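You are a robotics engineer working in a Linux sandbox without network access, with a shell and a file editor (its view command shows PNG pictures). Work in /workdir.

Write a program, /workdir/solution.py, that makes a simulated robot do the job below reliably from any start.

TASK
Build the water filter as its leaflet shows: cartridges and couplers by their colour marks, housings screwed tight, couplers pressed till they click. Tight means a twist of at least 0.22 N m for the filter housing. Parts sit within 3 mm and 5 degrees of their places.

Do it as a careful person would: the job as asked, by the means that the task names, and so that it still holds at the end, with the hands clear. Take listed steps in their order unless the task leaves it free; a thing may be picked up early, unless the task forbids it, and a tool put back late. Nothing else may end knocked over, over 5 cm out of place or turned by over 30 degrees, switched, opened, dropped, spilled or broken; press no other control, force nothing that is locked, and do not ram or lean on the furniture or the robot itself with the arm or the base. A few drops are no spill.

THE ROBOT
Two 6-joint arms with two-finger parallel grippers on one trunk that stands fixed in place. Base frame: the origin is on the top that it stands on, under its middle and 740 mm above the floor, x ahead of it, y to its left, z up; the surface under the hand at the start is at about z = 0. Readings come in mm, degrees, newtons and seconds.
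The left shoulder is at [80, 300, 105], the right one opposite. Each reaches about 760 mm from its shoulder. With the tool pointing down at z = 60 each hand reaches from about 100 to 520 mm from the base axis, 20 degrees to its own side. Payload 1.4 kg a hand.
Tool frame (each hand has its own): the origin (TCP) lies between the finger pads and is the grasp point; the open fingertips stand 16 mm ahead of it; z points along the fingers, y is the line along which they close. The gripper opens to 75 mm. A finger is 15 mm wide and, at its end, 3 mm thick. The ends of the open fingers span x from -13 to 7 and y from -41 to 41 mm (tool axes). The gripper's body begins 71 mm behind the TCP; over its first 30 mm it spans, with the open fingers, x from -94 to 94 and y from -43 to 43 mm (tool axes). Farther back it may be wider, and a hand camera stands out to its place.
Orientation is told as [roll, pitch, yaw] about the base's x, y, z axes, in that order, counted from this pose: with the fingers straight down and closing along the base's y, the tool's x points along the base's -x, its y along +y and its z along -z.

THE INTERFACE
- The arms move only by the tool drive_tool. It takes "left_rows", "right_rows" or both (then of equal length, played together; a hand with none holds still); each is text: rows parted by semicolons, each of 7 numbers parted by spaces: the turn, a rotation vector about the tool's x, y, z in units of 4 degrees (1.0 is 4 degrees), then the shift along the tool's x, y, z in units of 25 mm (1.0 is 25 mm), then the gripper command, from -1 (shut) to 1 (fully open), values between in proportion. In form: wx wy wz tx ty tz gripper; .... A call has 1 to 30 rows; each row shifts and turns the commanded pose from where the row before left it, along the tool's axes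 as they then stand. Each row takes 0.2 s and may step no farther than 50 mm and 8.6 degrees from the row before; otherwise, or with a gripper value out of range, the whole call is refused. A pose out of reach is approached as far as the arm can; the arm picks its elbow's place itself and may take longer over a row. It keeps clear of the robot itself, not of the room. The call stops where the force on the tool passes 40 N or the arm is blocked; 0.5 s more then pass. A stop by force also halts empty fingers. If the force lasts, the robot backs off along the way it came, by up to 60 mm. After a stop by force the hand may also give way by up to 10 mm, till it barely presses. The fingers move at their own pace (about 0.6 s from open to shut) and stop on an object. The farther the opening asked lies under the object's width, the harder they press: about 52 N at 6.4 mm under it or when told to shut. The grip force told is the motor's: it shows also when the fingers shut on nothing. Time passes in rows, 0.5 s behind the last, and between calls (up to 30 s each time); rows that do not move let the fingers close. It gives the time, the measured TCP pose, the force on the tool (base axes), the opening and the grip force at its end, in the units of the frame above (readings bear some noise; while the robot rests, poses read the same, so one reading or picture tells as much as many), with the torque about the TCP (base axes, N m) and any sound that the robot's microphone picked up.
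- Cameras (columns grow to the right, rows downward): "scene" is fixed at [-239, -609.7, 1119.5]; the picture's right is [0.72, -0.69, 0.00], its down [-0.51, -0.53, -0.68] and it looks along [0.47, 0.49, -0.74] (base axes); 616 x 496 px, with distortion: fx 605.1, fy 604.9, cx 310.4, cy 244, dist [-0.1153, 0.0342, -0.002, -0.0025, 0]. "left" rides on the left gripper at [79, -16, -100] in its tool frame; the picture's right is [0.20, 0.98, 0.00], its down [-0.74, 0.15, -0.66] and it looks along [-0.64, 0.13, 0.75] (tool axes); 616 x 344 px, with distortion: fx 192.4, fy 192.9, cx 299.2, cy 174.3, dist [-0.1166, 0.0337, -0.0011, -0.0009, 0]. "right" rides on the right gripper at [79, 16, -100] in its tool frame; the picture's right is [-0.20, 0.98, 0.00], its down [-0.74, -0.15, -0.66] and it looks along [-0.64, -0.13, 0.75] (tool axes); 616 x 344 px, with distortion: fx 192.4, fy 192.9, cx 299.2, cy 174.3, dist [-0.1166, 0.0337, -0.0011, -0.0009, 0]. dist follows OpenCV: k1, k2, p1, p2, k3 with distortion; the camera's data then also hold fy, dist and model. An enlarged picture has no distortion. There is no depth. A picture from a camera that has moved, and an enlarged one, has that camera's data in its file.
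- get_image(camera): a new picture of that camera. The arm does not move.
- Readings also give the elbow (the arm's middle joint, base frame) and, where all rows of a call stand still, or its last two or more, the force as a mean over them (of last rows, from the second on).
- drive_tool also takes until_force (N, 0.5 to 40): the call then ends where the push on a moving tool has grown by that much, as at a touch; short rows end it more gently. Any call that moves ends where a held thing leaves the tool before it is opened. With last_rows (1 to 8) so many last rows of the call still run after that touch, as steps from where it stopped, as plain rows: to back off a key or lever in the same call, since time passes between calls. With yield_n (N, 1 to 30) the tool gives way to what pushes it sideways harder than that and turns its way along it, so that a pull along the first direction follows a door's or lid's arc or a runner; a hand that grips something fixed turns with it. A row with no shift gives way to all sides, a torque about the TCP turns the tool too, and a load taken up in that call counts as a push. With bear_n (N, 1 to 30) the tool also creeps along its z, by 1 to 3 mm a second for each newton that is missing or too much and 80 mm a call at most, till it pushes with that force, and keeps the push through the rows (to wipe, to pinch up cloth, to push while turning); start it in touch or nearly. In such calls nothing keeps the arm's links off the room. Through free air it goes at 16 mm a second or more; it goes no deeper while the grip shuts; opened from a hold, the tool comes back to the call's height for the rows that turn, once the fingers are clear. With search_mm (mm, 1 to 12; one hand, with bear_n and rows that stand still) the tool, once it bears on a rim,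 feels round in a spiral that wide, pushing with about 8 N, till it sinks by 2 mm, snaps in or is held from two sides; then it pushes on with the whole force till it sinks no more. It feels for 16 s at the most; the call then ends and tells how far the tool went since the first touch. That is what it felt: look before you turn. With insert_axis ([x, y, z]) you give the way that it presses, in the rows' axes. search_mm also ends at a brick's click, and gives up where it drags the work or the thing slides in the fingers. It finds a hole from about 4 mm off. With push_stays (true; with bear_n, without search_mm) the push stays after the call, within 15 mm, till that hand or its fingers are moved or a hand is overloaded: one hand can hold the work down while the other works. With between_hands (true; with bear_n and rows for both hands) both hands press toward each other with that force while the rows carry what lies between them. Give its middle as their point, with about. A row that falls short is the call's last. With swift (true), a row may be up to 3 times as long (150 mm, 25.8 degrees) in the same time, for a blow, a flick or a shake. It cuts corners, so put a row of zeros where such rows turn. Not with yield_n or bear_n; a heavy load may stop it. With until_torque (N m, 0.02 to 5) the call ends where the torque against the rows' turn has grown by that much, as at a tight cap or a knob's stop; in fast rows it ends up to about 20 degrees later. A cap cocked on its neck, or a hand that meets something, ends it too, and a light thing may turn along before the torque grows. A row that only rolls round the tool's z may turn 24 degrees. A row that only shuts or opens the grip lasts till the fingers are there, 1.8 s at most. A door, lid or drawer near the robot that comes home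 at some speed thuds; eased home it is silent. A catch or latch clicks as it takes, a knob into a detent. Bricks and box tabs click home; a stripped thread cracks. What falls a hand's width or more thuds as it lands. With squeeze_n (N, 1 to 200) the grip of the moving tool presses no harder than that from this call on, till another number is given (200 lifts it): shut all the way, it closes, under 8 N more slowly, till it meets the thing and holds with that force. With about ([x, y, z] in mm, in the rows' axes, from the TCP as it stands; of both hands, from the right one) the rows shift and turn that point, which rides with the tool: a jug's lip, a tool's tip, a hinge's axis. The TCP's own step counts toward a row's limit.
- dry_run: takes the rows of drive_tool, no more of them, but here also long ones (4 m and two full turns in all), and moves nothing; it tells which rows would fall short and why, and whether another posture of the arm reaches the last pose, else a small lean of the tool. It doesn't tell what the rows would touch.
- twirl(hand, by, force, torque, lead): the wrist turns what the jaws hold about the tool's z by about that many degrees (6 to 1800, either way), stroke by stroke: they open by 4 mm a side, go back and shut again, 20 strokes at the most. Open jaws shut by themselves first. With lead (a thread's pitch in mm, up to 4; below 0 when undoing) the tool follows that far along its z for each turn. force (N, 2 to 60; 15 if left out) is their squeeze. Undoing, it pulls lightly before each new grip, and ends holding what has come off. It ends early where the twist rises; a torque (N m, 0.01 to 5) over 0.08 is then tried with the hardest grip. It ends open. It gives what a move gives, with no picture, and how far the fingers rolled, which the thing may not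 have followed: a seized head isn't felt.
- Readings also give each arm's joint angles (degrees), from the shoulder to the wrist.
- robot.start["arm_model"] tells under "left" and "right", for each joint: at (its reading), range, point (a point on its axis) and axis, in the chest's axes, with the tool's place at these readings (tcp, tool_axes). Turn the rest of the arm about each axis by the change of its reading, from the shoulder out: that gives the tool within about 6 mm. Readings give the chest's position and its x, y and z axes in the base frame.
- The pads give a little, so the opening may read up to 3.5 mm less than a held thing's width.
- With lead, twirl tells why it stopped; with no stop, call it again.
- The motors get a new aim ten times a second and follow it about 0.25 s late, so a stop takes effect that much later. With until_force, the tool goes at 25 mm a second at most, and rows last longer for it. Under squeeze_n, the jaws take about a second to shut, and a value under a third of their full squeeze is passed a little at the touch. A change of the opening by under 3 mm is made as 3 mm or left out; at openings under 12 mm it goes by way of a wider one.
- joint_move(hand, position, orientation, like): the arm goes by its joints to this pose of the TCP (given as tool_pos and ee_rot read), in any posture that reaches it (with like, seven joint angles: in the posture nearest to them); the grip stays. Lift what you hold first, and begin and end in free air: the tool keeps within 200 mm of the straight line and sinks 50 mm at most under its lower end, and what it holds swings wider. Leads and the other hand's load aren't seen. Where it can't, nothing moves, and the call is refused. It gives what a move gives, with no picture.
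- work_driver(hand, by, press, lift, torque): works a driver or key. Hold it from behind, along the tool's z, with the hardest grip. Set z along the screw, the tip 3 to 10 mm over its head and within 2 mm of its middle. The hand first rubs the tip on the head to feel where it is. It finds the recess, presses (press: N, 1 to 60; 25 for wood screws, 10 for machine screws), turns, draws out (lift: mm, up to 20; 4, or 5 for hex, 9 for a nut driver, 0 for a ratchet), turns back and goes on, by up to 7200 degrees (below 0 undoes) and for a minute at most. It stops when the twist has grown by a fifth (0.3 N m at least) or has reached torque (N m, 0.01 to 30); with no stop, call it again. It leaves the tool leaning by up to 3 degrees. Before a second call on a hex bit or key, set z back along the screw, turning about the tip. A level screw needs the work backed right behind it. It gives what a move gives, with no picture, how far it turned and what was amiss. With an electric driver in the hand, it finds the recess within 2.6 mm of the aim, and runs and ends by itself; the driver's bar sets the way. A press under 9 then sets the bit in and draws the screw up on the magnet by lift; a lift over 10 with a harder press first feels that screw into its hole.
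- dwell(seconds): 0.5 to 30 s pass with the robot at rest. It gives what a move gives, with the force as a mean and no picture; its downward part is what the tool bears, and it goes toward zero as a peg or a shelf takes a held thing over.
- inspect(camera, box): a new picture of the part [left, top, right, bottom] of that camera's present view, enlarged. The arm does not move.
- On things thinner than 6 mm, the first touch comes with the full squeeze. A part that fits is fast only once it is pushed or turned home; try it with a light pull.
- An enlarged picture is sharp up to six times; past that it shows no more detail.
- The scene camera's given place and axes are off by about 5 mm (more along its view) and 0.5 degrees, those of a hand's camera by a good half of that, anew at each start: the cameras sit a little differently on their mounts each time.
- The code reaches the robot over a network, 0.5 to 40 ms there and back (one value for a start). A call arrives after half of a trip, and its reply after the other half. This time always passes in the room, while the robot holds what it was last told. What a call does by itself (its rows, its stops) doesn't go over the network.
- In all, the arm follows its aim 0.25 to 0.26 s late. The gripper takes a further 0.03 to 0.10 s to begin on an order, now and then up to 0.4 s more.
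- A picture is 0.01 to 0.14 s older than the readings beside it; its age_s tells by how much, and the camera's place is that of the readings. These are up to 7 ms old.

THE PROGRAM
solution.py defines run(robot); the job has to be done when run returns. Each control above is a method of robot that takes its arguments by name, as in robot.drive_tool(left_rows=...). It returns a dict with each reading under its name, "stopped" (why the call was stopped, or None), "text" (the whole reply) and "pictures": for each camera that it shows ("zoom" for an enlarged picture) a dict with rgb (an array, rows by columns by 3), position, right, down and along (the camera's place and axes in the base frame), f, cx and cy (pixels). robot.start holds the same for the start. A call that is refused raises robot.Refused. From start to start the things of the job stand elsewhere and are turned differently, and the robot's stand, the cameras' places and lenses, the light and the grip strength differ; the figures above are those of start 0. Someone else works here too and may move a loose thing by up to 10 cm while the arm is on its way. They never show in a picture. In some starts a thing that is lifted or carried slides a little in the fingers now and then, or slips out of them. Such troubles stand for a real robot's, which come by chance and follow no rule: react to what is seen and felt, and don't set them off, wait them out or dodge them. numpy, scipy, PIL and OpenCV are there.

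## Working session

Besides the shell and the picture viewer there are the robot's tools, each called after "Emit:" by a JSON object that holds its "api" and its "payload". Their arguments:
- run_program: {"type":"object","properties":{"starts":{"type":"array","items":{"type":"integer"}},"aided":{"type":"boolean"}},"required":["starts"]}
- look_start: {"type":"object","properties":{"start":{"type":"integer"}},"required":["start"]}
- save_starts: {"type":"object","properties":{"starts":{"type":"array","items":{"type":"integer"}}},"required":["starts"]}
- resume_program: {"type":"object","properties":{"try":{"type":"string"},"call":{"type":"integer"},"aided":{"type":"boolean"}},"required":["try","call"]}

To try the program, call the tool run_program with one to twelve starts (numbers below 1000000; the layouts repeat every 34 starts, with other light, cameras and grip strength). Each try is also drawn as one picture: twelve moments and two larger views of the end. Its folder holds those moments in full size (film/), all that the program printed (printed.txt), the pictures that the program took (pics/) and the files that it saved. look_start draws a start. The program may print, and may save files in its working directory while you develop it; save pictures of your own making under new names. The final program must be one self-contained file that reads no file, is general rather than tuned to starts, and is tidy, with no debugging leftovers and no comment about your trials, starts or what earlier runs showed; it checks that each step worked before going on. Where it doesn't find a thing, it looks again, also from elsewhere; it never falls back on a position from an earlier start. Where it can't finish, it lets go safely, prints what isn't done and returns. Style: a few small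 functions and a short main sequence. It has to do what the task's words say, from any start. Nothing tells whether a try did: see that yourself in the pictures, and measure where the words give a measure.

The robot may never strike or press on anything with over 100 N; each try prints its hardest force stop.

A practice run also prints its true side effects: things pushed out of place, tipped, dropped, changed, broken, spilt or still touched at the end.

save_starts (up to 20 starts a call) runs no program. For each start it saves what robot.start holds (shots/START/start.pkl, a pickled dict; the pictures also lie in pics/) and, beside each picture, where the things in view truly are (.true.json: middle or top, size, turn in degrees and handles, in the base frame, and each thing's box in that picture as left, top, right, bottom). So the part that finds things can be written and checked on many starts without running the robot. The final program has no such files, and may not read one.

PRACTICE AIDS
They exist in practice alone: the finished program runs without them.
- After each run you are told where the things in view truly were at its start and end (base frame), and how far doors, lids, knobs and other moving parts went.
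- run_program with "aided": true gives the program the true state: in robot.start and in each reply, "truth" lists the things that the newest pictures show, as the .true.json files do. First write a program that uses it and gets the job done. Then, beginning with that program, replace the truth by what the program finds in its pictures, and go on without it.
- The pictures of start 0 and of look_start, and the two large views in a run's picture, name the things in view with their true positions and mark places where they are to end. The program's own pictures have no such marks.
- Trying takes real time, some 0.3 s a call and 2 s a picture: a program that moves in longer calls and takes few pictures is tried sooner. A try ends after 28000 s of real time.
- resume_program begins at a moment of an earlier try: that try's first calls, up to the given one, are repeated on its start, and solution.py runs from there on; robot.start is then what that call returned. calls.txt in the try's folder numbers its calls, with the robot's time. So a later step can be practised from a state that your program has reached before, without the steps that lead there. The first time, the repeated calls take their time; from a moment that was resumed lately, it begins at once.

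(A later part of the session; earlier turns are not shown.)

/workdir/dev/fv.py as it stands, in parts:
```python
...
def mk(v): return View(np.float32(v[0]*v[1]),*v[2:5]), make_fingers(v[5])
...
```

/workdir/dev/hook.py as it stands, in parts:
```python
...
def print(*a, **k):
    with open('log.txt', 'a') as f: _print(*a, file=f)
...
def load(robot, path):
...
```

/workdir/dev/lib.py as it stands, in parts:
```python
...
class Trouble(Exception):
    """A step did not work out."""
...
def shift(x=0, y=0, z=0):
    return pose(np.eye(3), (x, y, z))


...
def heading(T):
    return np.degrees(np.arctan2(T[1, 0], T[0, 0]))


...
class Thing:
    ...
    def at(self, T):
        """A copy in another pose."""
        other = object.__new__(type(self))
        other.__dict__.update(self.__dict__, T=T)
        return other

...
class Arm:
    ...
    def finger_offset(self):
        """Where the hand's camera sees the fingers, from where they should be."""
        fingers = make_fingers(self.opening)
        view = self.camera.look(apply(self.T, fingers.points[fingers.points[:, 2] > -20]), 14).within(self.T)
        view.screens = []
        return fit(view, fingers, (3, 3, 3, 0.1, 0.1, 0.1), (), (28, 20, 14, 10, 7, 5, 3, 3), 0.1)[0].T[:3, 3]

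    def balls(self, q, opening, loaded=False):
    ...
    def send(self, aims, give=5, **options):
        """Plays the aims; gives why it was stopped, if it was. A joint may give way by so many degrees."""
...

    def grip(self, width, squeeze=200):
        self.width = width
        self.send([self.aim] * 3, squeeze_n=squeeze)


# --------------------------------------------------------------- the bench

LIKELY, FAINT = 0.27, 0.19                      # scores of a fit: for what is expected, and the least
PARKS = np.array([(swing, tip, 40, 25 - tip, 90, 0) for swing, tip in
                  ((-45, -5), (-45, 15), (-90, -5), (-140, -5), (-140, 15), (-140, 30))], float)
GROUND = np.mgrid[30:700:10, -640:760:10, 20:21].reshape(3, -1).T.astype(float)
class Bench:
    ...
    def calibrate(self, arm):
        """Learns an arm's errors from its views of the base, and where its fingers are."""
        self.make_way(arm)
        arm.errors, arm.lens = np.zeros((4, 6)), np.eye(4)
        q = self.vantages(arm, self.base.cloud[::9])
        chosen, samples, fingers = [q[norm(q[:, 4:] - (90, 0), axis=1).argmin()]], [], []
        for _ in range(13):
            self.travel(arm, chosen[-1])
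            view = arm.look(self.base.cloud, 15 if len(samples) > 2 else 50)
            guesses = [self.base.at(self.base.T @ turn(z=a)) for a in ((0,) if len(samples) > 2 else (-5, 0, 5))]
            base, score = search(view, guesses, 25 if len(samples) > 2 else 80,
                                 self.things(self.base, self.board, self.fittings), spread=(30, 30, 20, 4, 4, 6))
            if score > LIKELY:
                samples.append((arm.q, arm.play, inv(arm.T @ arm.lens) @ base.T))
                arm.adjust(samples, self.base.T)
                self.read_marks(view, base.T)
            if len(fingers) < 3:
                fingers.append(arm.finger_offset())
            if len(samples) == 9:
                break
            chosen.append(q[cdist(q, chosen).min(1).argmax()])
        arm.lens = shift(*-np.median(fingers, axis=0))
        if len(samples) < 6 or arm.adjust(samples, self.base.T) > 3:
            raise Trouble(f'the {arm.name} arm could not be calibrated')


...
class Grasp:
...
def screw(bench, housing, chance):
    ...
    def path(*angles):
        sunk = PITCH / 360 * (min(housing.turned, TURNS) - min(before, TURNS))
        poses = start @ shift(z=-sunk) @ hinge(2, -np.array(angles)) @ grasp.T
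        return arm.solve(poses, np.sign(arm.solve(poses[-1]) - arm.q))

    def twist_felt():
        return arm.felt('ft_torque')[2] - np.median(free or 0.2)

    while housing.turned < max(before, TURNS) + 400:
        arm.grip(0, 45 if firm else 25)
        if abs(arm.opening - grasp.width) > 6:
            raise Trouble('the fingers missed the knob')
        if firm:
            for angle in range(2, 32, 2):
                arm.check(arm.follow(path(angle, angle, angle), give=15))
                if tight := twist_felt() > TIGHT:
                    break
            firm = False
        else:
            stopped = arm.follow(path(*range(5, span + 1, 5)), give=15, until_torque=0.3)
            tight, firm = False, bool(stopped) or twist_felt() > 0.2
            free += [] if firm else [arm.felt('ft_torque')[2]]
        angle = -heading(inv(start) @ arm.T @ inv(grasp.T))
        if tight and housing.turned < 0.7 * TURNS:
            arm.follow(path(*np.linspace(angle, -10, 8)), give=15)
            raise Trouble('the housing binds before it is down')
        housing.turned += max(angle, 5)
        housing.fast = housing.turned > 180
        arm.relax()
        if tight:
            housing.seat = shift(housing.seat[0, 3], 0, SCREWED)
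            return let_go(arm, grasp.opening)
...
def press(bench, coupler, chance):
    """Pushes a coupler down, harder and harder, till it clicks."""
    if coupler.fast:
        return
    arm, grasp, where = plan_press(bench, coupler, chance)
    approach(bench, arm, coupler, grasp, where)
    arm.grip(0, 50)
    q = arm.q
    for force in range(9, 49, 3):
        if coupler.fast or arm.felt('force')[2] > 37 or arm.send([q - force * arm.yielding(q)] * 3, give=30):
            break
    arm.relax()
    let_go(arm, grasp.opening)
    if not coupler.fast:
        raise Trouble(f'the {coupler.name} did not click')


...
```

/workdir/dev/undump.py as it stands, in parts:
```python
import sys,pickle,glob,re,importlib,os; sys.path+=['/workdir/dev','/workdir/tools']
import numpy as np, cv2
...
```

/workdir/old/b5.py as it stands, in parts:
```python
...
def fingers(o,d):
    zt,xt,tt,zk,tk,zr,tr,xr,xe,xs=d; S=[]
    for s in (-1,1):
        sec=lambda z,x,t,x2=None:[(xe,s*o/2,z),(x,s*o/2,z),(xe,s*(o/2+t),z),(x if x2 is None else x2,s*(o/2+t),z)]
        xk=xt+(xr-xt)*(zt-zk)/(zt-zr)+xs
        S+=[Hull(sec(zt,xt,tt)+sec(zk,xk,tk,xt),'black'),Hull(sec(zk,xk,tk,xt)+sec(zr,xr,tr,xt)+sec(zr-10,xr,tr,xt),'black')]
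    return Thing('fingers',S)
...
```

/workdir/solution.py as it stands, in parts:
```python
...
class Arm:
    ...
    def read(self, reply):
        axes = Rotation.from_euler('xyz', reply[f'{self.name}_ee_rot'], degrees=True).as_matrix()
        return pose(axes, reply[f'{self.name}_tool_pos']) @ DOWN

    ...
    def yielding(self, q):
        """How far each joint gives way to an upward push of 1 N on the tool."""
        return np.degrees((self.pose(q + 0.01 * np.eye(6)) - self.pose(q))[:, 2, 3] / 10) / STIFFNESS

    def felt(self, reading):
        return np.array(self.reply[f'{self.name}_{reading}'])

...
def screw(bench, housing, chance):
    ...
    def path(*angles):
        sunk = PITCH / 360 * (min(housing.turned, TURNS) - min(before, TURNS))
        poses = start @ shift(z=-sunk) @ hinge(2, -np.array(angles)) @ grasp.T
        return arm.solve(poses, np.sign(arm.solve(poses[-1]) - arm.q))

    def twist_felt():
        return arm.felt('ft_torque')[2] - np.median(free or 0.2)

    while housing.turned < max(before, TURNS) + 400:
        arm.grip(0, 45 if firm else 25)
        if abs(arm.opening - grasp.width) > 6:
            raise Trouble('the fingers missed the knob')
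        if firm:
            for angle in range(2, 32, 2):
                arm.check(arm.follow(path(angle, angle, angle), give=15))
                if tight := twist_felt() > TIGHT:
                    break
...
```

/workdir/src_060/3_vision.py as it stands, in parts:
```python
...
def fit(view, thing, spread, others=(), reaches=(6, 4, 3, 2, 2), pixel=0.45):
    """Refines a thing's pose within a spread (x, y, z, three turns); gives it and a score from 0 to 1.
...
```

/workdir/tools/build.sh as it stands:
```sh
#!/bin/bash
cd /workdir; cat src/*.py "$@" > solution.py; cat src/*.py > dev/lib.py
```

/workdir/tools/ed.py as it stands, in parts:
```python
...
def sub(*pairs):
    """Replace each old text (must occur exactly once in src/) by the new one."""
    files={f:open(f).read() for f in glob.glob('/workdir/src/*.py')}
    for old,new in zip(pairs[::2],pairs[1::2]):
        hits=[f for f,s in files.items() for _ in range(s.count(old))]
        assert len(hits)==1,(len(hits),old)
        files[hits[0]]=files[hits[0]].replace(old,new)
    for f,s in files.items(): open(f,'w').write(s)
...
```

```bash
cd /workdir; cat src/6_plan.py; cat tools/ed.py | head -40; cat dev/t6.py
```

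```text
# ---------------------------------------------------------------- planning

# Where a part is gripped: how high on its axis, how far aside, its width there, how far ahead of the TCP; a cost.
GRIPS = {'ring': [(1.5, aside, 4, pad, cost) for aside in (26.75, -26.75) for pad, cost in ((12, 0), (14.5, 1.5))],
         'cartridge': [(82, 0, 37, 3, 0), (58, 0, 37, 3, 0.3)],
         'housing': [(119, 0, 37, 8, 0.6), (93, 0, 57, 3, 0), (66, 0, 57, 3, 0.2), (30, 0, 57, 3, 3)],
         'coupler': [(45, 0, 11, 10, 0), (14, 0, 25, 8, 5)]}
RISE = {'ring': 25, 'cartridge': 40, 'housing': 115, 'coupler': 40}       # clears what it is put over
SPINS = hinge(2, np.arange(0, 360, 15))
RIM = np.array([(x, y, 0, 0) for x in range(-168, 169, 24) for y in range(-48, 49, 24)
                if abs(x) == 168 or abs(y) == 48])
Move = collections.namedtuple('Move', 'cost part arm grasp start ends seating')


class Grasp:
    """A way of holding a part: the tool's pose in the part's axes, up to a spin about its axis."""

    def __init__(self, height, aside, width, pad, cost, tilt, opening=None):
        self.T = shift(0, aside, height) @ turn(y=-tilt) @ DOWN @ shift(1, 0, -pad)
        self.aside, self.width, self.cost, self.tilt = aside, width, cost, tilt
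        self.dip = around((0, aside, 0), turn(x=8 * np.sign(aside)))        # a ring goes on with its far side first
        self.opening = opening or (14 if aside else min(width + 18, OPEN))


def grasps_of(part, arm, bias=0):
    """The grasps in which only the pads touch the part; bias is added to their tilts."""
    tilts = np.arange(-20, 41, 10) if part.kind == 'ring' else np.arange(-140, 141, 10)
    model, found = part.at(np.eye(4)), []
    for grasp in (Grasp(*grip, tilt) for grip in GRIPS[part.kind] for tilt in tilts + bias):
        balls = moved(grasp.T, np.vstack([finger_balls(grasp.width + 7), arm.palm]))
        if grasp.aside or (model.distance(balls[:, :3]) > balls[:, 3]).all():
            found.append(grasp)
    return found


def blindness(arm, part, grasp):
    """A cost for how badly the hand's camera sees the lower end of a part that is held so."""
    eye = grasp.T @ arm.mount
    _, down, along = apply(inv(eye), (0, 0, -10))
    steep = np.clip((np.degrees(np.arctan2(-down, along)) - 25) / 4, 0, 6)
    flat = np.clip((35 - eye[2, 3]) / 20, 0, 4)
    end_on = np.clip((part.radius + 45 - abs(eye[0, 3])) / 10, 0, 5) * (part.kind != 'ring')
    covered = make_fingers(grasp.width).hides(apply(inv(grasp.T), part.points), arm.mount[:3, 3]).mean()
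    return steep + flat + end_on + np.clip(30 * (covered - 0.27), 0, 5) + abs(grasp.tilt) / 100


def screening(bench, arm, part, tools, targets):
    """A cost for other things that stand between the hand's camera and what it has to see."""
    eyes = (backed(tools, 25) @ arm.mount)[:, :3, 3]
    points = (targets + np.linspace(0.25, 0.85, 5)[:, None, None] * (eyes - targets)).reshape(-1, 3)
    gaps = [np.where(thing.distance(targets) > 0, thing.distance(points).reshape(5, -1).min(0), np.inf)
            for thing in bench.things(part) if thing.cloud[:, 2].max() > 80]
    return np.clip((8 - np.min(gaps, axis=0)) / 3, 0, 5)


def base_blindness(bench, arm, part, grasp, tools):
    """A cost for how little of the base's rim the hand's camera sees past the fingers and the held part."""
    heights = np.array([shift(z=25), shift(z=RISE[part.kind] - 15)])
    points = moved(inv(heights[:, None] @ tools) @ bench.base.T, RIM)[..., :3].reshape(-1, 3)
    seen = arm.camera.covers(points, arm.mount)
    for screen in (make_fingers(grasp.width), part.at(inv(grasp.T))):
        seen[seen] = ~screen.hides(points[seen], arm.mount[:3, 3])
    return np.clip(25 * (0.4 - seen.reshape(2, len(tools), -1).mean(2).min(0)), 0, 8)


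def cramp(arm, q):
    """A cost for a tightly folded arm, and for postures in which something went wrong before."""
    q = np.nan_to_num(q)
    folded = np.clip((q[..., 2] - 132) / 8, 0, None)
    return folded + sum(5 * np.exp(-norm(q - bad, axis=-1) ** 2 / 35 ** 2) for bad in arm.awkward)


def backed(T, distance):
    """Tool poses drawn back and up, the way in which open fingers leave a part."""
    way = (0, 0, 1) - T[..., :3, 1] * T[..., 2:3, 1] - 0.7 * T[..., :3, 2]
    T = T.copy()
    T[..., :3, 3] += distance * unit(way)
    return T


def raised(T, height):
    return shift(z=height) @ T


def rate(bench, arm, part, grasps, poses, seating=False):
    """The cost of each grasp on the part in each pose; infinite where it cannot be done."""
    tools = poses[:, None] @ np.array([grasp.dip @ grasp.T if seating else grasp.T for grasp in grasps])
    lifted = raised(tools, RISE[part.kind] if seating else 40)
    q = arm.solve(np.array([tools, backed(tools, 25), backed(tools, 60), lifted]))
    room, costs = leeway(q).min(0), np.full(tools.shape[:2], np.inf)
    possible = (room > 3) & (tools[..., 2, 2] < 0.1) & (abs(tools[..., 2, 1]) < 0.55)
    for opening in {grasp.opening for grasp in grasps}:
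        chosen = possible & [grasp.opening == opening for grasp in grasps]
        if chosen.any():
            balls = arm.balls(q[:3, chosen], opening)
            balls[..., 3] += np.clip(balls[..., 3] / 2 - 3, 0, 4)        # only the fingertips are aimed exactly
            balls[1:, ..., 3] += 2
            gaps = bench.clearance(None, balls, part, limit=25).min(0)
            costs[chosen] = np.where(gaps > -7, 4 * np.exp(-gaps.clip(-7) / 4) + 10 * (gaps < -2), np.inf)
    if (possible := np.isfinite(costs)).any():
        targets = np.broadcast_to(raised(poses, 12)[:, None], tools.shape) if seating else tools
        costs[possible] += screening(bench, arm, part, tools[possible], targets[possible][:, :3, 3])
    for g in np.flatnonzero(possible.any(0)) if seating else ():
        costs[:, g] += base_blindness(bench, arm, part, grasps[g], tools[:, g])
    costs += 3 * np.exp(-room / 5) + cramp(arm, q[0]) + 2 * abs(tools[..., 2, 1])
    return costs + [grasp.cost for grasp in grasps]


def free_spots(bench, part):
    """Level places with room around them, well apart, and out of the way of the parts that come first."""
    points = np.mgrid[200:520:15, -440:480:15, 0:1].reshape(3, -1).T.astype(float)
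    on_board = np.array([bench.board.distance(points + (*way[:2], 8)) < 0 for way in (part.radius + 12) * circle(8)])
    points[:, 2] = BOARD_TOP * on_board[0]
    sooner = [other for other in bench.loose() if KINDS.index(other.kind) < KINDS.index(part.kind)]
    room = np.min([thing.distance(points + (0, 0, 3)) - 70 * (thing in sooner)
                   for thing in bench.things(part, bench.board)], axis=0)
    room = np.where(on_board.all(0) == on_board.any(0), room.clip(None, 80), 0)
    room -= abs(points[:, 1] - bench.board.centre[1]) / 30
    spots = []
    while len(spots) < 12 and room.max() > part.radius + 8:
        spots.append(points[room.argmax()])
        room[norm(points - spots[-1], axis=1) < 75] = 0
    return spots


def rolling_room(bench, part):
    """How far a part can roll before it leaves the board; the edge toward the robot counts as farther off."""
    if part.upright or bench.floor(part.centre) != BOARD_TOP:
        return np.inf
    ways = np.r_[-150:150:3]
    points = np.r_[part.centre[:2], BOARD_TOP - 1] + np.outer(ways, unit(np.cross(part.T[:3, 2], (0, 0, 1))))
    lengths = abs(ways) + 30 * (points[:, 0] < bench.board.centre[0] - 150)
    return lengths[bench.board.distance(points) > 0].min(initial=150)


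def resting_states(bench, part):
    """Ways to put a part down for a new grip, each as its possible poses."""
    states = []
    for x, y, floor in free_spots(bench, part):
        states.append(standing(part, x, y, floor).T @ SPINS[::2])
        for laid in (lying(part, x, y, floor, angle) for angle in range(0, 360, 45) if part.kind != 'ring'):
            axis = apply(laid.T, np.linspace((0, 0, 0), (0, 0, part.length), 6))
            level = all(bench.floor(point) == floor for point in axis)
            room = min(thing.distance(axis).min() for thing in bench.things(part, bench.board))
            if level and room > part.radius + 10 and rolling_room(bench, laid) > 3 * part.radius:
                states.append(laid.T @ SPINS[::12])
    return states


def plan(bench, part, seat, chance, direct=True):
    """The next move of a part toward its seat; chance is how much the choice may stray from the best."""
    stray = (chance > 0) * bench.random.uniform(-5, 5, 2)
    grasps = grasps_of(part, bench.arms[0], stray[0])
    flips = [np.eye(4), shift(z=part.length) @ turn(y=180)][:1 + (part.kind == 'cartridge' and not part.upright)]
    where = bench.grounded(part, part.T[:3, 3] + (0, 0, 1)).T
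    starts, ends = np.vstack([where @ flip @ turn(z=stray[1]) @ SPINS for flip in flips]), seat @ SPINS

    def table(poses, seating=False):
        costs = np.stack([rate(bench, arm, part, grasps, poses, seating) for arm in bench.arms], 1)
        return costs + chance * bench.random.random(costs.shape[1:])

    picks = table(starts) + [[0.3 * arm.parked] for arm in bench.arms]
    puts = table(ends, True) + [blindness(bench.arms[0], part, grasp) for grasp in grasps]
    onward, targets = puts.min(0), [(ends, puts + (0 if direct else np.inf))]
    if (picks.min(0) + targets[0][1].min(0)).min() > 6 and (states := resting_states(bench, part)):
        tables = np.split(table(np.vstack(states)), np.cumsum([len(state) for state in states])[:-1])
        best = np.array([t.min(0) for t in tables])
        for _ in range(2):
            values = (best + onward).min((1, 2)) + 3
            onward = np.minimum(onward, (best + values[:, None, None]).min(0))
        targets += [(state, t + value) for state, t, value in zip(states, tables, values)]
    totals = picks.min(0) + np.array([costs.min(0) for _, costs in targets])
    t, a, g = np.unravel_index(totals.argmin(), totals.shape)
    return Move(totals.min(), part, bench.arms[a], grasps[g], starts[picks[:, a, g].argmin()], targets[t][0], t == 0)


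def best_pose(bench, arm, poses, seating=False):
    """The best of some poses for the held part; the arm must also reach it as the part really sits in the hand."""
    costs = rate(bench, arm, arm.held, [arm.grasp], poses, seating)[:, 0]
    tools = poses @ (arm.grasp.dip if seating else np.eye(4)) @ inv(arm.hold)
    room = leeway(arm.solve(np.array([tools, raised(tools, RISE[arm.held.kind] if seating else 40)]))).min(0)
    return cheapest(zip(np.where(room > 1, costs + 3 * np.exp(-room / 5), np.inf), poses),
                    f'the {arm.held.name} cannot be put there as it is held')[1]


def plan_strokes(bench, housing, chance):
    """An arm and a grasp for a housing's knob, the housing's pose at a stroke's start, and the stroke's angle."""
    grasps, options = [Grasp(123, 0, 37, 8.5, tilt / 100, tilt, 56) for tilt in (30, 40, 50)], []
    for arm in bench.arms:
        costs = rate(bench, arm, housing, grasps, housing.T @ SPINS)
        for count in (4, 6, 7):
            worst = np.max([np.roll(costs, k, axis=0) for k in range(count + 1)], axis=0)
            worst += chance * bench.random.random(worst.shape)
            spin, g = np.unravel_index(worst.argmin(), worst.shape)
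            cost = worst.min() - 0.4 * count + 0.3 * arm.parked
            options.append((cost, arm, grasps[g], housing.T @ SPINS[spin], 15 * count))
    return cheapest(options, f'no way to turn the {housing.name}')[1:]


def plan_press(bench, coupler, chance):
    """An arm, a grasp and the coupler's pose for a push that runs nearly through the wrist."""
    grasps, poses, options = [Grasp(45, 0, 11, 9, 0, tilt) for tilt in range(0, 41, 5)], coupler.T @ SPINS, []
    for arm in bench.arms:
        costs = rate(bench, arm, coupler, grasps, poses) + 2 * chance * bench.random.random((len(poses), 1))
        for i, g in np.argwhere(np.isfinite(costs)):
            strain = 5 * norm(arm.yielding(arm.solve(poses[i] @ grasps[g].T))[3:])
            options.append((costs[i, g] + strain + 0.3 * arm.parked, arm, grasps[g], poses[i]))
    return cheapest(options, f'no way to press the {coupler.name}')[1:]


def plan_pinch(bench, ring, seat):
    """An arm, a grasp and the seat's pose for one finger in the neck and one outside of a ring that hangs on it."""
    x, y, _ = apply(inv(seat) @ ring.T, (0, 0, 30))        # it leans toward its low side
    inner, outer, options = 13, ring.radius + norm((ring.T - seat)[:2, 3]) + 6, []
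    for arm, side in itertools.product(bench.arms, (1, -1)):
        grasps = [Grasp(-0.5, side * (inner + outer) / 2, 8, 14.5, abs(tilt) / 20, tilt, outer - inner)
                  for tilt in range(-20, 41, 10)]
        for askew in (-20, -10, 0, 10, 20):
            where = seat @ turn(z=np.degrees(np.arctan2(y, x)) - 90 * side + askew)
            costs = rate(bench, arm, ring, grasps, raised(where, 22)[None])[0] + abs(askew) / 10
            options += [(cost, arm, grasp, where) for cost, grasp in zip(costs, grasps)]
    return cheapest(options, 'no way to reach the ring')[1:]


def cheapest(options, complaint):
    best = min(options, key=lambda option: option[0], default=[np.inf])
    if not np.isfinite(best[0]):
        raise Trouble(complaint)
    return best


import glob
def sub(*pairs):
    """Replace each old text (must occur exactly once in src/) by the new one."""
    files={f:open(f).read() for f in glob.glob('/workdir/src/*.py')}
    for old,new in zip(pairs[::2],pairs[1::2]):
        hits=[f for f,s in files.items() for _ in range(s.count(old))]
        assert len(hits)==1,(len(hits),old)
        files[hits[0]]=files[hits[0]].replace(old,new)
    for f,s in files.items(): open(f,'w').write(s)
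def func(name,new,indent='    ',file='*'):
    """Replace a whole def by new text."""
    import re
    hits=[]
    for f in glob.glob(f'/workdir/src/{file}*.py'):
        s=open(f).read()
        hits+=[(f,s,m) for m in re.finditer(rf'^{indent}def {name}\(.*\n(?:(?:{indent} .*)?\n)*?(?=\n*(?:^{indent}\S|^\S|\Z))',s,re.M)]
    assert len(hits)==1,(name,len(hits))
    f,s,m=hits[0]; open(f,'w').write(s[:m.start()]+new.lstrip('\n')+s[m.end():])
from fv import *
import time
D=pickle.load(open('fv.pkl','rb')); t0=time.time(); S=[]
def off(view,F,pre=np.eye(4)):
    starts=[F.at(pre@shift(x,y,x)) for x in (-4,0,4) for y in (-6,0,6)]
    t,s=max((fit(view,st,(5,5,5,.1,.1,.1),(),(28,20,14,10,7,5,3,3),.1) for st in starts),key=lambda f:f[1])
    return t.T[:3,3],s
for name,vs,lens,fl in D:
    r=[off(*mk(v)) for v in vs]; P=np.array([x[0] for x in r]); s=np.array([x[1] for x in r]); S+=list(s)
    far=[off(*mk(vs[0]),shift(*P[0]+d))[0]-P[0] for d in ((6,9,3),(-7,-9,2))]
    d=-np.median(P,0)-lens
    if norm(d)>.5 or s.min()<.42 or np.ptp(P,axis=0).max()>1.2 or abs(np.array(far)).max()>1: print(name,'new',-np.median(P,0).round(1),'d',d.round(1),'ptp',np.ptp(P,axis=0).round(1),s.round(2),abs(np.array(far)).max().round(1))
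print(np.percentile(S,[0,5,50,95]).round(2),time.time()-t0)
```

```bash
cd /workdir; sed -n 1,222p src/3_vision.py | grep -n "def fit" ; awk '/^def fit\(/,/^def search/' src/3_vision.py; cat dev/fv.py; cat > dev/t7.py <<'E'
from fv import *
D=pickle.load(open('fv.pkl','rb'))
def off(view,F,sp,second):
    starts=[F.at(shift(x,y,x)) for x in (-4,0,4) for y in (-6,0,6)]
    t,s=max((fit(view,st,(sp,sp,sp,.1,.1,.1),(),(28,20,14,10,7,5,3,3),.1) for st in starts),key=lambda f:f[1])
    return t.T[:3,3],s
R={k:[] for k in ('old',3,5)}
for name,vs,lens,fl in D:
    R['old'].append(np.array(fl[:3]))
    for sp in (3,5):
        P=np.array([off(*mk(v),sp,0)[0] for v in vs])
        R[sp].append(np.array(fl[:3])+lens+np.median(P,0))
for k,v in R.items():
    v=np.array(v); m=np.median(v,0); print(k,len(v),m.round(2),'sd',v.std(0).round(2),'mad',(1.48*np.median(abs(v-m),0)).round(2),'max',abs(v-m).max(0).round(1))
E
cd dev; timeout 500 python3 t7.py
```

```text
148:def fit(view, thing, spread, others=(), reaches=(6, 4, 3, 2, 2), pixel=0.45):
def fit(view, thing, spread, others=(), reaches=(6, 4, 3, 2, 2), pixel=0.45):
    """Refines a thing's pose within a spread (x, y, z, three turns); gives it and a score from 0 to 1.

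    The edges are looked for within so many pixels, each of at least so many mm."""
    x, centre, start, prior = np.zeros(6), thing.centre, thing.T, 1 / np.square(np.array(spread, float))
    view = view.shrunk(view.scale(centre) / pixel)
    for reach in reaches:
        points, pixels, normals, colours, hidden = outline(view, thing, [*others, *view.screens])
        if len(points) < 12:
            return thing, 0
        offsets, strength = match_edges(view, pixels, normals, colours, reach)
        local = apply(inv(thing.T), points)
        for _ in range(3):
            points = apply(thing.T, local)
            now = view.project(points)
            errors = ((now - pixels) * normals).sum(1) - offsets
            depth = (points - view.eye) @ view.T[:3, 2]
            slope = np.c_[normals * view.f, -((now - view.middle) * normals).sum(1)] / depth[:, None] @ view.T[:3, :3].T
            J = np.c_[slope, np.radians(np.cross(points - thing.centre, slope))]
            weights = strength / (1 + (2 * errors / reach) ** 2) ** 2
            x -= np.linalg.solve(J.T * weights @ J + np.diag(prior), J.T @ (weights * errors) + prior * x)
            thing = thing.at(around(centre, twist(x)) @ start)
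    return thing, (strength * np.exp(-0.5 * (errors / 1.2) ** 2)).sum() / (full_marks(thing, colours, hidden) + 15)


def slide(view, thing, reach, others=()):
    """Slides a thing by up to reach to where its outline suits best; gives the score and the thing."""
    scale = view.scale(thing.centre)
    _, pixels, normals, colours, hidden = outline(view, thing, others, max(2, thing.size / scale / 14))
    if len(pixels) < 10:
        return 0, thing
    span = int(reach / scale) + 1
    steps = np.arange(-span, span + 1)
    height, width = view.rgb.shape[:2]
    columns = np.clip(np.rint(pixels[:, :1]).astype(int) + steps, 0, width - 1)
    rows = np.clip(np.rint(pixels[:, 1:]).astype(int) + steps, 0, height - 1)
    ways = np.rint(np.arctan2(normals[:, 1], normals[:, 0]) * 8 / np.pi).astype(int) % 16
    votes = sum(view.edge_maps(c)[w].take(r, 0).take(k, 1) for c, w, r, k in zip(colours, ways, rows, columns))
    row, column = np.unravel_index(votes.argmax(), votes.shape)
    ray = view.ray(view.project(thing.centre) + steps[[column, row]])
    stiff = ray * (1, 1, (reach / 10) ** 2)         # the longer the slide, the more level
    place = view.eye + ray * (stiff @ (thing.centre - view.eye)) / (stiff @ ray)
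    return votes.max() / (full_marks(thing, colours, hidden) + 8), thing.at(shift(*place - thing.centre) @ thing.T)


def best_slides(view, guesses, reach, others=(), pixel=2.0):
    coarse = view.shrunk(np.median([view.scale(g.centre) for g in guesses]) / pixel)
    return sorted((slide(coarse, g, reach, others) for g in guesses), key=lambda found: -found[0])


def search(view, guesses, reach, others=(), tries=4, spread=None):
from state import *
from PIL import Image
def finger_views(run):
    """views of the fingers in the tool's axes, by hand"""
    d0=f'/workdir/runs/{run}'; st=pickle.load(open(d0+'/s01.pkl','rb')); out={0:[],1:[]}; prev=None; pairs=[]
    for f in sorted(glob.glob(d0+'/pics/???_zoom.json')):
        d=json.load(open(f))
        if prev and d['position']==prev['position'] and d['position'][2]<800 and len(pairs)<6: pairs.append((prev,d,f))
        prev=d
    dumps=[x for x in (pickle.load(open(f,'rb')) for f in sorted(glob.glob(d0+'/v0[0-7]*.pkl'))) if x['thing'][0]=='base' and x['screens'] and x['screens'][0][0]=='fingers']
    for k,(p,d,f) in enumerate(pairs):
        x=[x for x in dumps if abs(x['f']-p['f'])<.06 and abs(x['middle']-(p['cx'],p['cy'])).max()<.06]
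        if not x: continue
        x=x[0]; _,op,T=x['screens'][0]; rel=inv(T)@x['T']@inv(camera_pose(p))@camera_pose(d); a=int(rel[1,3]>0)
        rgb=np.array(Image.open(f[:-4]+'png').convert('RGB'))
        out[a].append((np.uint8(rgb),st['arms'][a][7],d['f'],(d['cx'],d['cy']),rel,op))
    return [(f'{run}{"LR"[a]}',v,st['arms'][a][1][:3,3],st['arms'][a][0][3]) for a,v in out.items() if v]
def mk(v): return View(np.float32(v[0]*v[1]),*v[2:5]), make_fingers(v[5])
if __name__=='__main__':
    D=[]
    for d in sorted(glob.glob('/workdir/runs/0[456]*_start*/s01.pkl')):
        run=d.split('/')[-2]
        if int(run[:3]) in (49,51,53,57,60): D+=finger_views(run)
    print(len(D)); pickle.dump(D,open('/workdir/dev/fv.pkl','wb'))
old 70 [-0.61  0.18 -1.36] sd [0.86 0.86 1.62] mad [0.46 0.62 0.95] max [ 6.   4.5 11.5]
3 70 [-0.63  0.25 -1.39] sd [0.65 0.72 0.87] mad [0.65 0.71 0.92] max [1.9 1.9 2.2]
5 70 [-0.63  0.25 -1.38] sd [0.65 0.72 0.87] mad [0.65 0.71 0.91] max [1.9 1.9 2.2]
```

```bash
cd /workdir; cat > /tmp/e.py <<'E'
import sys; sys.path.insert(0,'/workdir/tools')
from ed import *
sub("""        return fit(view, fingers, (3, 3, 3, 0.1, 0.1, 0.1), (), (28, 20, 14, 10, 7, 5, 3, 3), 0.1)[0].T[:3, 3]
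""","""        fits = [fit(view, fingers.at(shift(x, y, x)), (4, 4, 4, 0.1, 0.1, 0.1), (), (28, 20, 14, 10, 7, 5, 3, 3), 0.1)
                for x in (-4, 0, 4) for y in (-6, 0, 6)]
        return max(fits, key=lambda fitted: fitted[1])[0].T[:3, 3]
""",
"            if len(fingers) < 3:\n","            if len(fingers) < 5:\n",
"""    def grip(self, width, squeeze=200):
        self.width = width
        self.send([self.aim] * 3, squeeze_n=squeeze)
""","""    def grip(self, width, squeeze=200):
        self.width = width
        self.send([self.aim] * 3, squeeze_n=squeeze)

    def check_grip(self, grasp, complaint):
        \"\"\"Makes sure that the fingers are as far apart as what they should hold is wide.\"\"\"
        if abs(self.opening - grasp.width) > 6:
            self.awkward.append(self.q)
            raise Trouble(complaint)
""",
"""        if abs(arm.opening - grasp.width) > 6:
            raise Trouble('the fingers missed the knob')
""","""        arm.check_grip(grasp, 'the fingers missed the knob')
""",
"""        angle = -heading(inv(start) @ arm.T @ inv(grasp.T))
""","""        arm.check_grip(grasp, 'the fingers slid off the knob')
        angle = -heading(inv(start) @ arm.T @ inv(grasp.T))
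""",
"""    for force in range(9, 49, 3):
        if coupler.fast""","""    for force in range(9, 49, 3):
        if not coupler.fast:
            arm.check_grip(grasp, f'the fingers missed the {coupler.name}')
        if coupler.fast""",
"""    if not coupler.fast:
        raise Trouble(f'the {coupler.name} did not click')""","""    if not coupler.fast:
        arm.awkward.append(q)
        raise Trouble(f'the {coupler.name} did not click')""")
E
python3 /tmp/e.py; grep -h "relax screw" runs/0{53,57,60}_start*/log.txt | sed -E 's/.*open ([0-9.]+) .*/\1/' | awk '{printf "%d\n",$1}' | sort -n | uniq -c; echo; grep -h "relax press" runs/0{53,57,60}_start*/log.txt | sed -E 's/.*open ([0-9.]+) .*/\1/' | awk '{printf "%d\n",$1}' | sort -n | uniq -c; grep -c "" /dev/null; grep -l "relax screw.*open \(2[0-9]\|30\|4[3-9]\|[0-9]\|1[0-9]\)\.[0-9] " runs/0{53,57,60}_start*/log.txt
```

```text
      4 0
      1 31
      1 33
      3 34
      2 35
    261 36
    692 37

     18 0
     57 10
      7 11
      1 16
      3 20
0
runs/060_start124/log.txt
```

```bash
cd /workdir; grep -B6 -A3 -E "relax press.*open (1[2-9]|2[0-9])\." runs/0{53,57,60}_start*/log.txt | cut -c1-260 | sed 's/runs\///; s/\/log.txt//'; awk '/^def make_coupler|coupler/' src/2_things.py
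```

```text
053_start38-[1864s cpu147] press 
053_start38-  f273 red coupler n1 s0.55 at [ 464.5 -187.1   72.3] moved [-0.5  2.   0.4] lean 0.4
053_start38-     settle 22.1 0 miss [ 1.1  1.2 -3.4 -0.   0.2  0.1]
053_start38-  f274 red coupler n1 s0.51 at [ 464.3 -188.6   71.8] moved [-0.2 -1.5 -0.5] lean 0.6
053_start38-     settle 8.6 1 miss [ 0.2 -0.3 -2.9 -0.5  0.6 -1.1]
053_start38-   ! right 1889.6 aim-q [ 0.03  8.03  6.28  7.51  8.75 -0.01] F [0.2, 0.7, 27.6] heard: snap
053_start38:   relax press t=1889.6 p [ 459.5 -198.5   81.8] F [0.2, 0.7, 27.6] M [0.06, -0.29, 0.04] open 20.1 53.0 lead [ 0.03  8.03  6.28  7.51  8.75 -0.01]
053_start38-[1894s cpu148] free_hand left
053_start38-[1894s cpu148] free_hand right
053_start38-   relax free_hand t=1894.3 p [ 460.  -208.3  149.6] F [-10.2, 1.7, -4.9] M [-0.06, -0.03, -0.13] open 29.1 0.0 lead [-0.41  1.15 -1.1   1.23 -1.01 -1.  ]
--
053_start74-[1590s cpu128] press 
053_start74-  f237 blue coupler n1 s0.55 at [357.  214.1  72.5] moved [ 1.6 -2.1  0.6] lean 0.3
053_start74-     settle 21.2 0 miss [ 0.6  0.8  0.   0.1 -0.   0.3]
053_start74-  f238 blue coupler n1 s0.51 at [357.2 215.7  71.7] moved [ 0.2  1.6 -0.8] lean 0.3
053_start74-     settle 10.8 0 miss [ 0.3  0.4 -3.1  0.3  0.7  0.2]
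053_start74-   ! left 1647.7 aim-q [ 0.    4.31  4.09  1.2   5.92 -0.09] F [-2.3, -0.1, 19.0] heard: snap
053_start74:   relax press t=1647.7 p [356.3 221.4  90.7] F [-2.3, -0.1, 19.0] M [-0.05, -0.03, -0.02] open 20.2 46.6 lead [ 0.    4.31  4.09  1.2   5.92 -0.09]
053_start74-[1652s cpu128] install red coupler x=148 setbacks=0 state s11 at 1652.1
053_start74-[1652s cpu130] carry red coupler at [143. 274.  13.] up=False left h49 tilt 60.0 cost 9.6 seat
053_start74-  f239 red coupler n1 s0.51 at [138.8 277.   12.8] moved [-4.4  2.6 -0.1] lean 92.2
--
057_start116-[1895s cpu159] press 
057_start116-  f264 red coupler n1 s0.52 at [444.9 186.7  71.5] moved [-0.1 -2.4 -0.4] lean 0.3
057_start116-     settle 22.8 0 miss [ 0.9  0.9 -3.2  0.1  0.4  0.2]
057_start116-  f265 red coupler n1 s0.55 at [444.7 188.   72. ] moved [-0.2  1.4  0.5] lean 0.3
057_start116-     settle 8.9 0 miss [ 0.3  0.7 -2.9 -0.   0.1  0.1]
057_start116-   ! left 1916.1 aim-q [0.14 6.52 4.73 3.55 8.38 0.03] F [-1.8, 0.1, 24.5] heard: snap
057_start116:   relax press t=1916.1 p [440.4 197.5  86.8] F [-1.8, 0.1, 24.5] M [-0.05, -0.09, 0.03] open 20.1 47.0 lead [0.14 6.52 4.73 3.55 8.38 0.03]
057_start116-[1921s cpu160] free_hand left
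057_start116-   relax free_hand t=1920.9 p [441.5 208.9 148.4] F [-9.6, -3.2, -4.7] M [0.11, -0.03, 0.1] open 29.1 0.0 lead [-0.6   1.17 -1.5   1.38 -1.16 -1.03]
057_start116-[1939s cpu160] free_hand right
--
060_start119-[1598s cpu134] press 
060_start119-  f234 blue coupler n1 s0.55 at [404.1 158.1  71.9] moved [-0.6 -0.3 -0. ] lean 0.2
060_start119-     settle 20.6 0 miss [-0.3  0.3 -3.1  0.3  0.1  0.1]
060_start119-  f235 blue coupler n1 s0.54 at [403.5 158.7  72.7] moved [-0.6  0.5  0.8] lean 0.3
060_start119-     settle 9.0 0 miss [ 0.2 -0.2 -2.7  0.1  0.3  0.1]
060_start119-   ! left 1645.0 aim-q [ 0.19  0.48 -0.02 -0.05 -0.26 -0.12] F [-0.6, 1.3, 0.8] heard: snap | stops so far: 1, the hardest at 40 N | stopped in row 1 (left hand): the force on the tool passed its limit at 40 N (the readings are from a
060_start119:   relax press t=1645.0 p [401.4 166.   97.6] F [-0.6, 1.3, 0.8] M [0.03, 0.03, -0.03] open 16.0 0.0 lead [0. 0. 0. 0. 0. 0.]
060_start119-[1650s cpu135] install red coupler x=148 setbacks=0 state s11 at 1649.5
060_start119-  f236 red coupler n1 s0.62 at [191.9  88.6   8.6] moved [ 1.5  2.4 -3.6] lean 90.3
060_start119-[1650s cpu137] carry red coupler at [190.  86.  12.] up=False left h47 tilt 70.0 cost 8.7 seat
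KINDS = ('ring', 'cartridge', 'housing', 'coupler')        # in the order of the leaflet
    couplers = [Part('coupler', c, [Tube(0, 22, 12.3, c), Tube(22, 32, 11, 'grey'), Tube(35.4, 52.8, 5.3, 'brass')])
    return rings + cartridges + housings + couplers
```

```bash
cd /workdir; cat > /tmp/e.py <<'E'
import sys; sys.path.insert(0,'/workdir/tools')
from ed import *
sub("""        if not coupler.fast:
            arm.check_grip(grasp, f'the fingers missed the {coupler.name}')
        if coupler.fast or arm.felt('force')[2] > 37 or arm.send([q - force * arm.yielding(q)] * 3, give=30):
            break
""","""        if coupler.fast or arm.opening < grasp.width / 2 or arm.felt('force')[2] > 37:
            break
        if arm.send([q - force * arm.yielding(q)] * 3, give=30):
            break
""",
"""

    def check_grip(self, grasp, complaint):
        \"\"\"Makes sure that the fingers are as far apart as what they should hold is wide.\"\"\"
        if abs(self.opening - grasp.width) > 6:
            self.awkward.append(self.q)
            raise Trouble(complaint)
""","\n",
"        arm.check_grip(grasp, 'the fingers missed the knob')\n","        check_grip()\n",
"        arm.check_grip(grasp, 'the fingers slid off the knob')\n","        check_grip()\n",
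"""    while housing.turned < max(before""","""    def check_grip():
        if abs(arm.opening - grasp.width) > 7:
            arm.awkward.append(arm.q)
            raise Trouble('the fingers are not on the knob')

    while housing.turned < max(before""")
E
python3 /tmp/e.py; diff -r src_060 src; tools/build.sh dev/hook.py; python3 -c "import ast;ast.parse(open('solution.py').read())"; awk 'length>120' src/*
```

```text
diff -r src_060/4_arm.py src/4_arm.py
172c172,174
<         return fit(view, fingers, (3, 3, 3, 0.1, 0.1, 0.1), (), (28, 20, 14, 10, 7, 5, 3, 3), 0.1)[0].T[:3, 3]
---
>         fits = [fit(view, fingers.at(shift(x, y, x)), (4, 4, 4, 0.1, 0.1, 0.1), (), (28, 20, 14, 10, 7, 5, 3, 3), 0.1)
>                 for x in (-4, 0, 4) for y in (-6, 0, 6)]
>         return max(fits, key=lambda fitted: fitted[1])[0].T[:3, 3]
diff -r src_060/5_bench.py src/5_bench.py
293c293
<             if len(fingers) < 3:
---
>             if len(fingers) < 5:
diff -r src_060/7_moves.py src/7_moves.py
204a205,209
>     def check_grip():
>         if abs(arm.opening - grasp.width) > 7:
>             arm.awkward.append(arm.q)
>             raise Trouble('the fingers are not on the knob')
> 
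207,208c212
<         if abs(arm.opening - grasp.width) > 6:
<             raise Trouble('the fingers missed the knob')
---
>         check_grip()
218a223
>         check_grip()
246c251,253
<         if coupler.fast or arm.felt('force')[2] > 37 or arm.send([q - force * arm.yielding(q)] * 3, give=30):
---
>         if coupler.fast or arm.opening < grasp.width / 2 or arm.felt('force')[2] > 37:
>             break
>         if arm.send([q - force * arm.yielding(q)] * 3, give=30):
250a258
>         arm.awkward.append(q)
```

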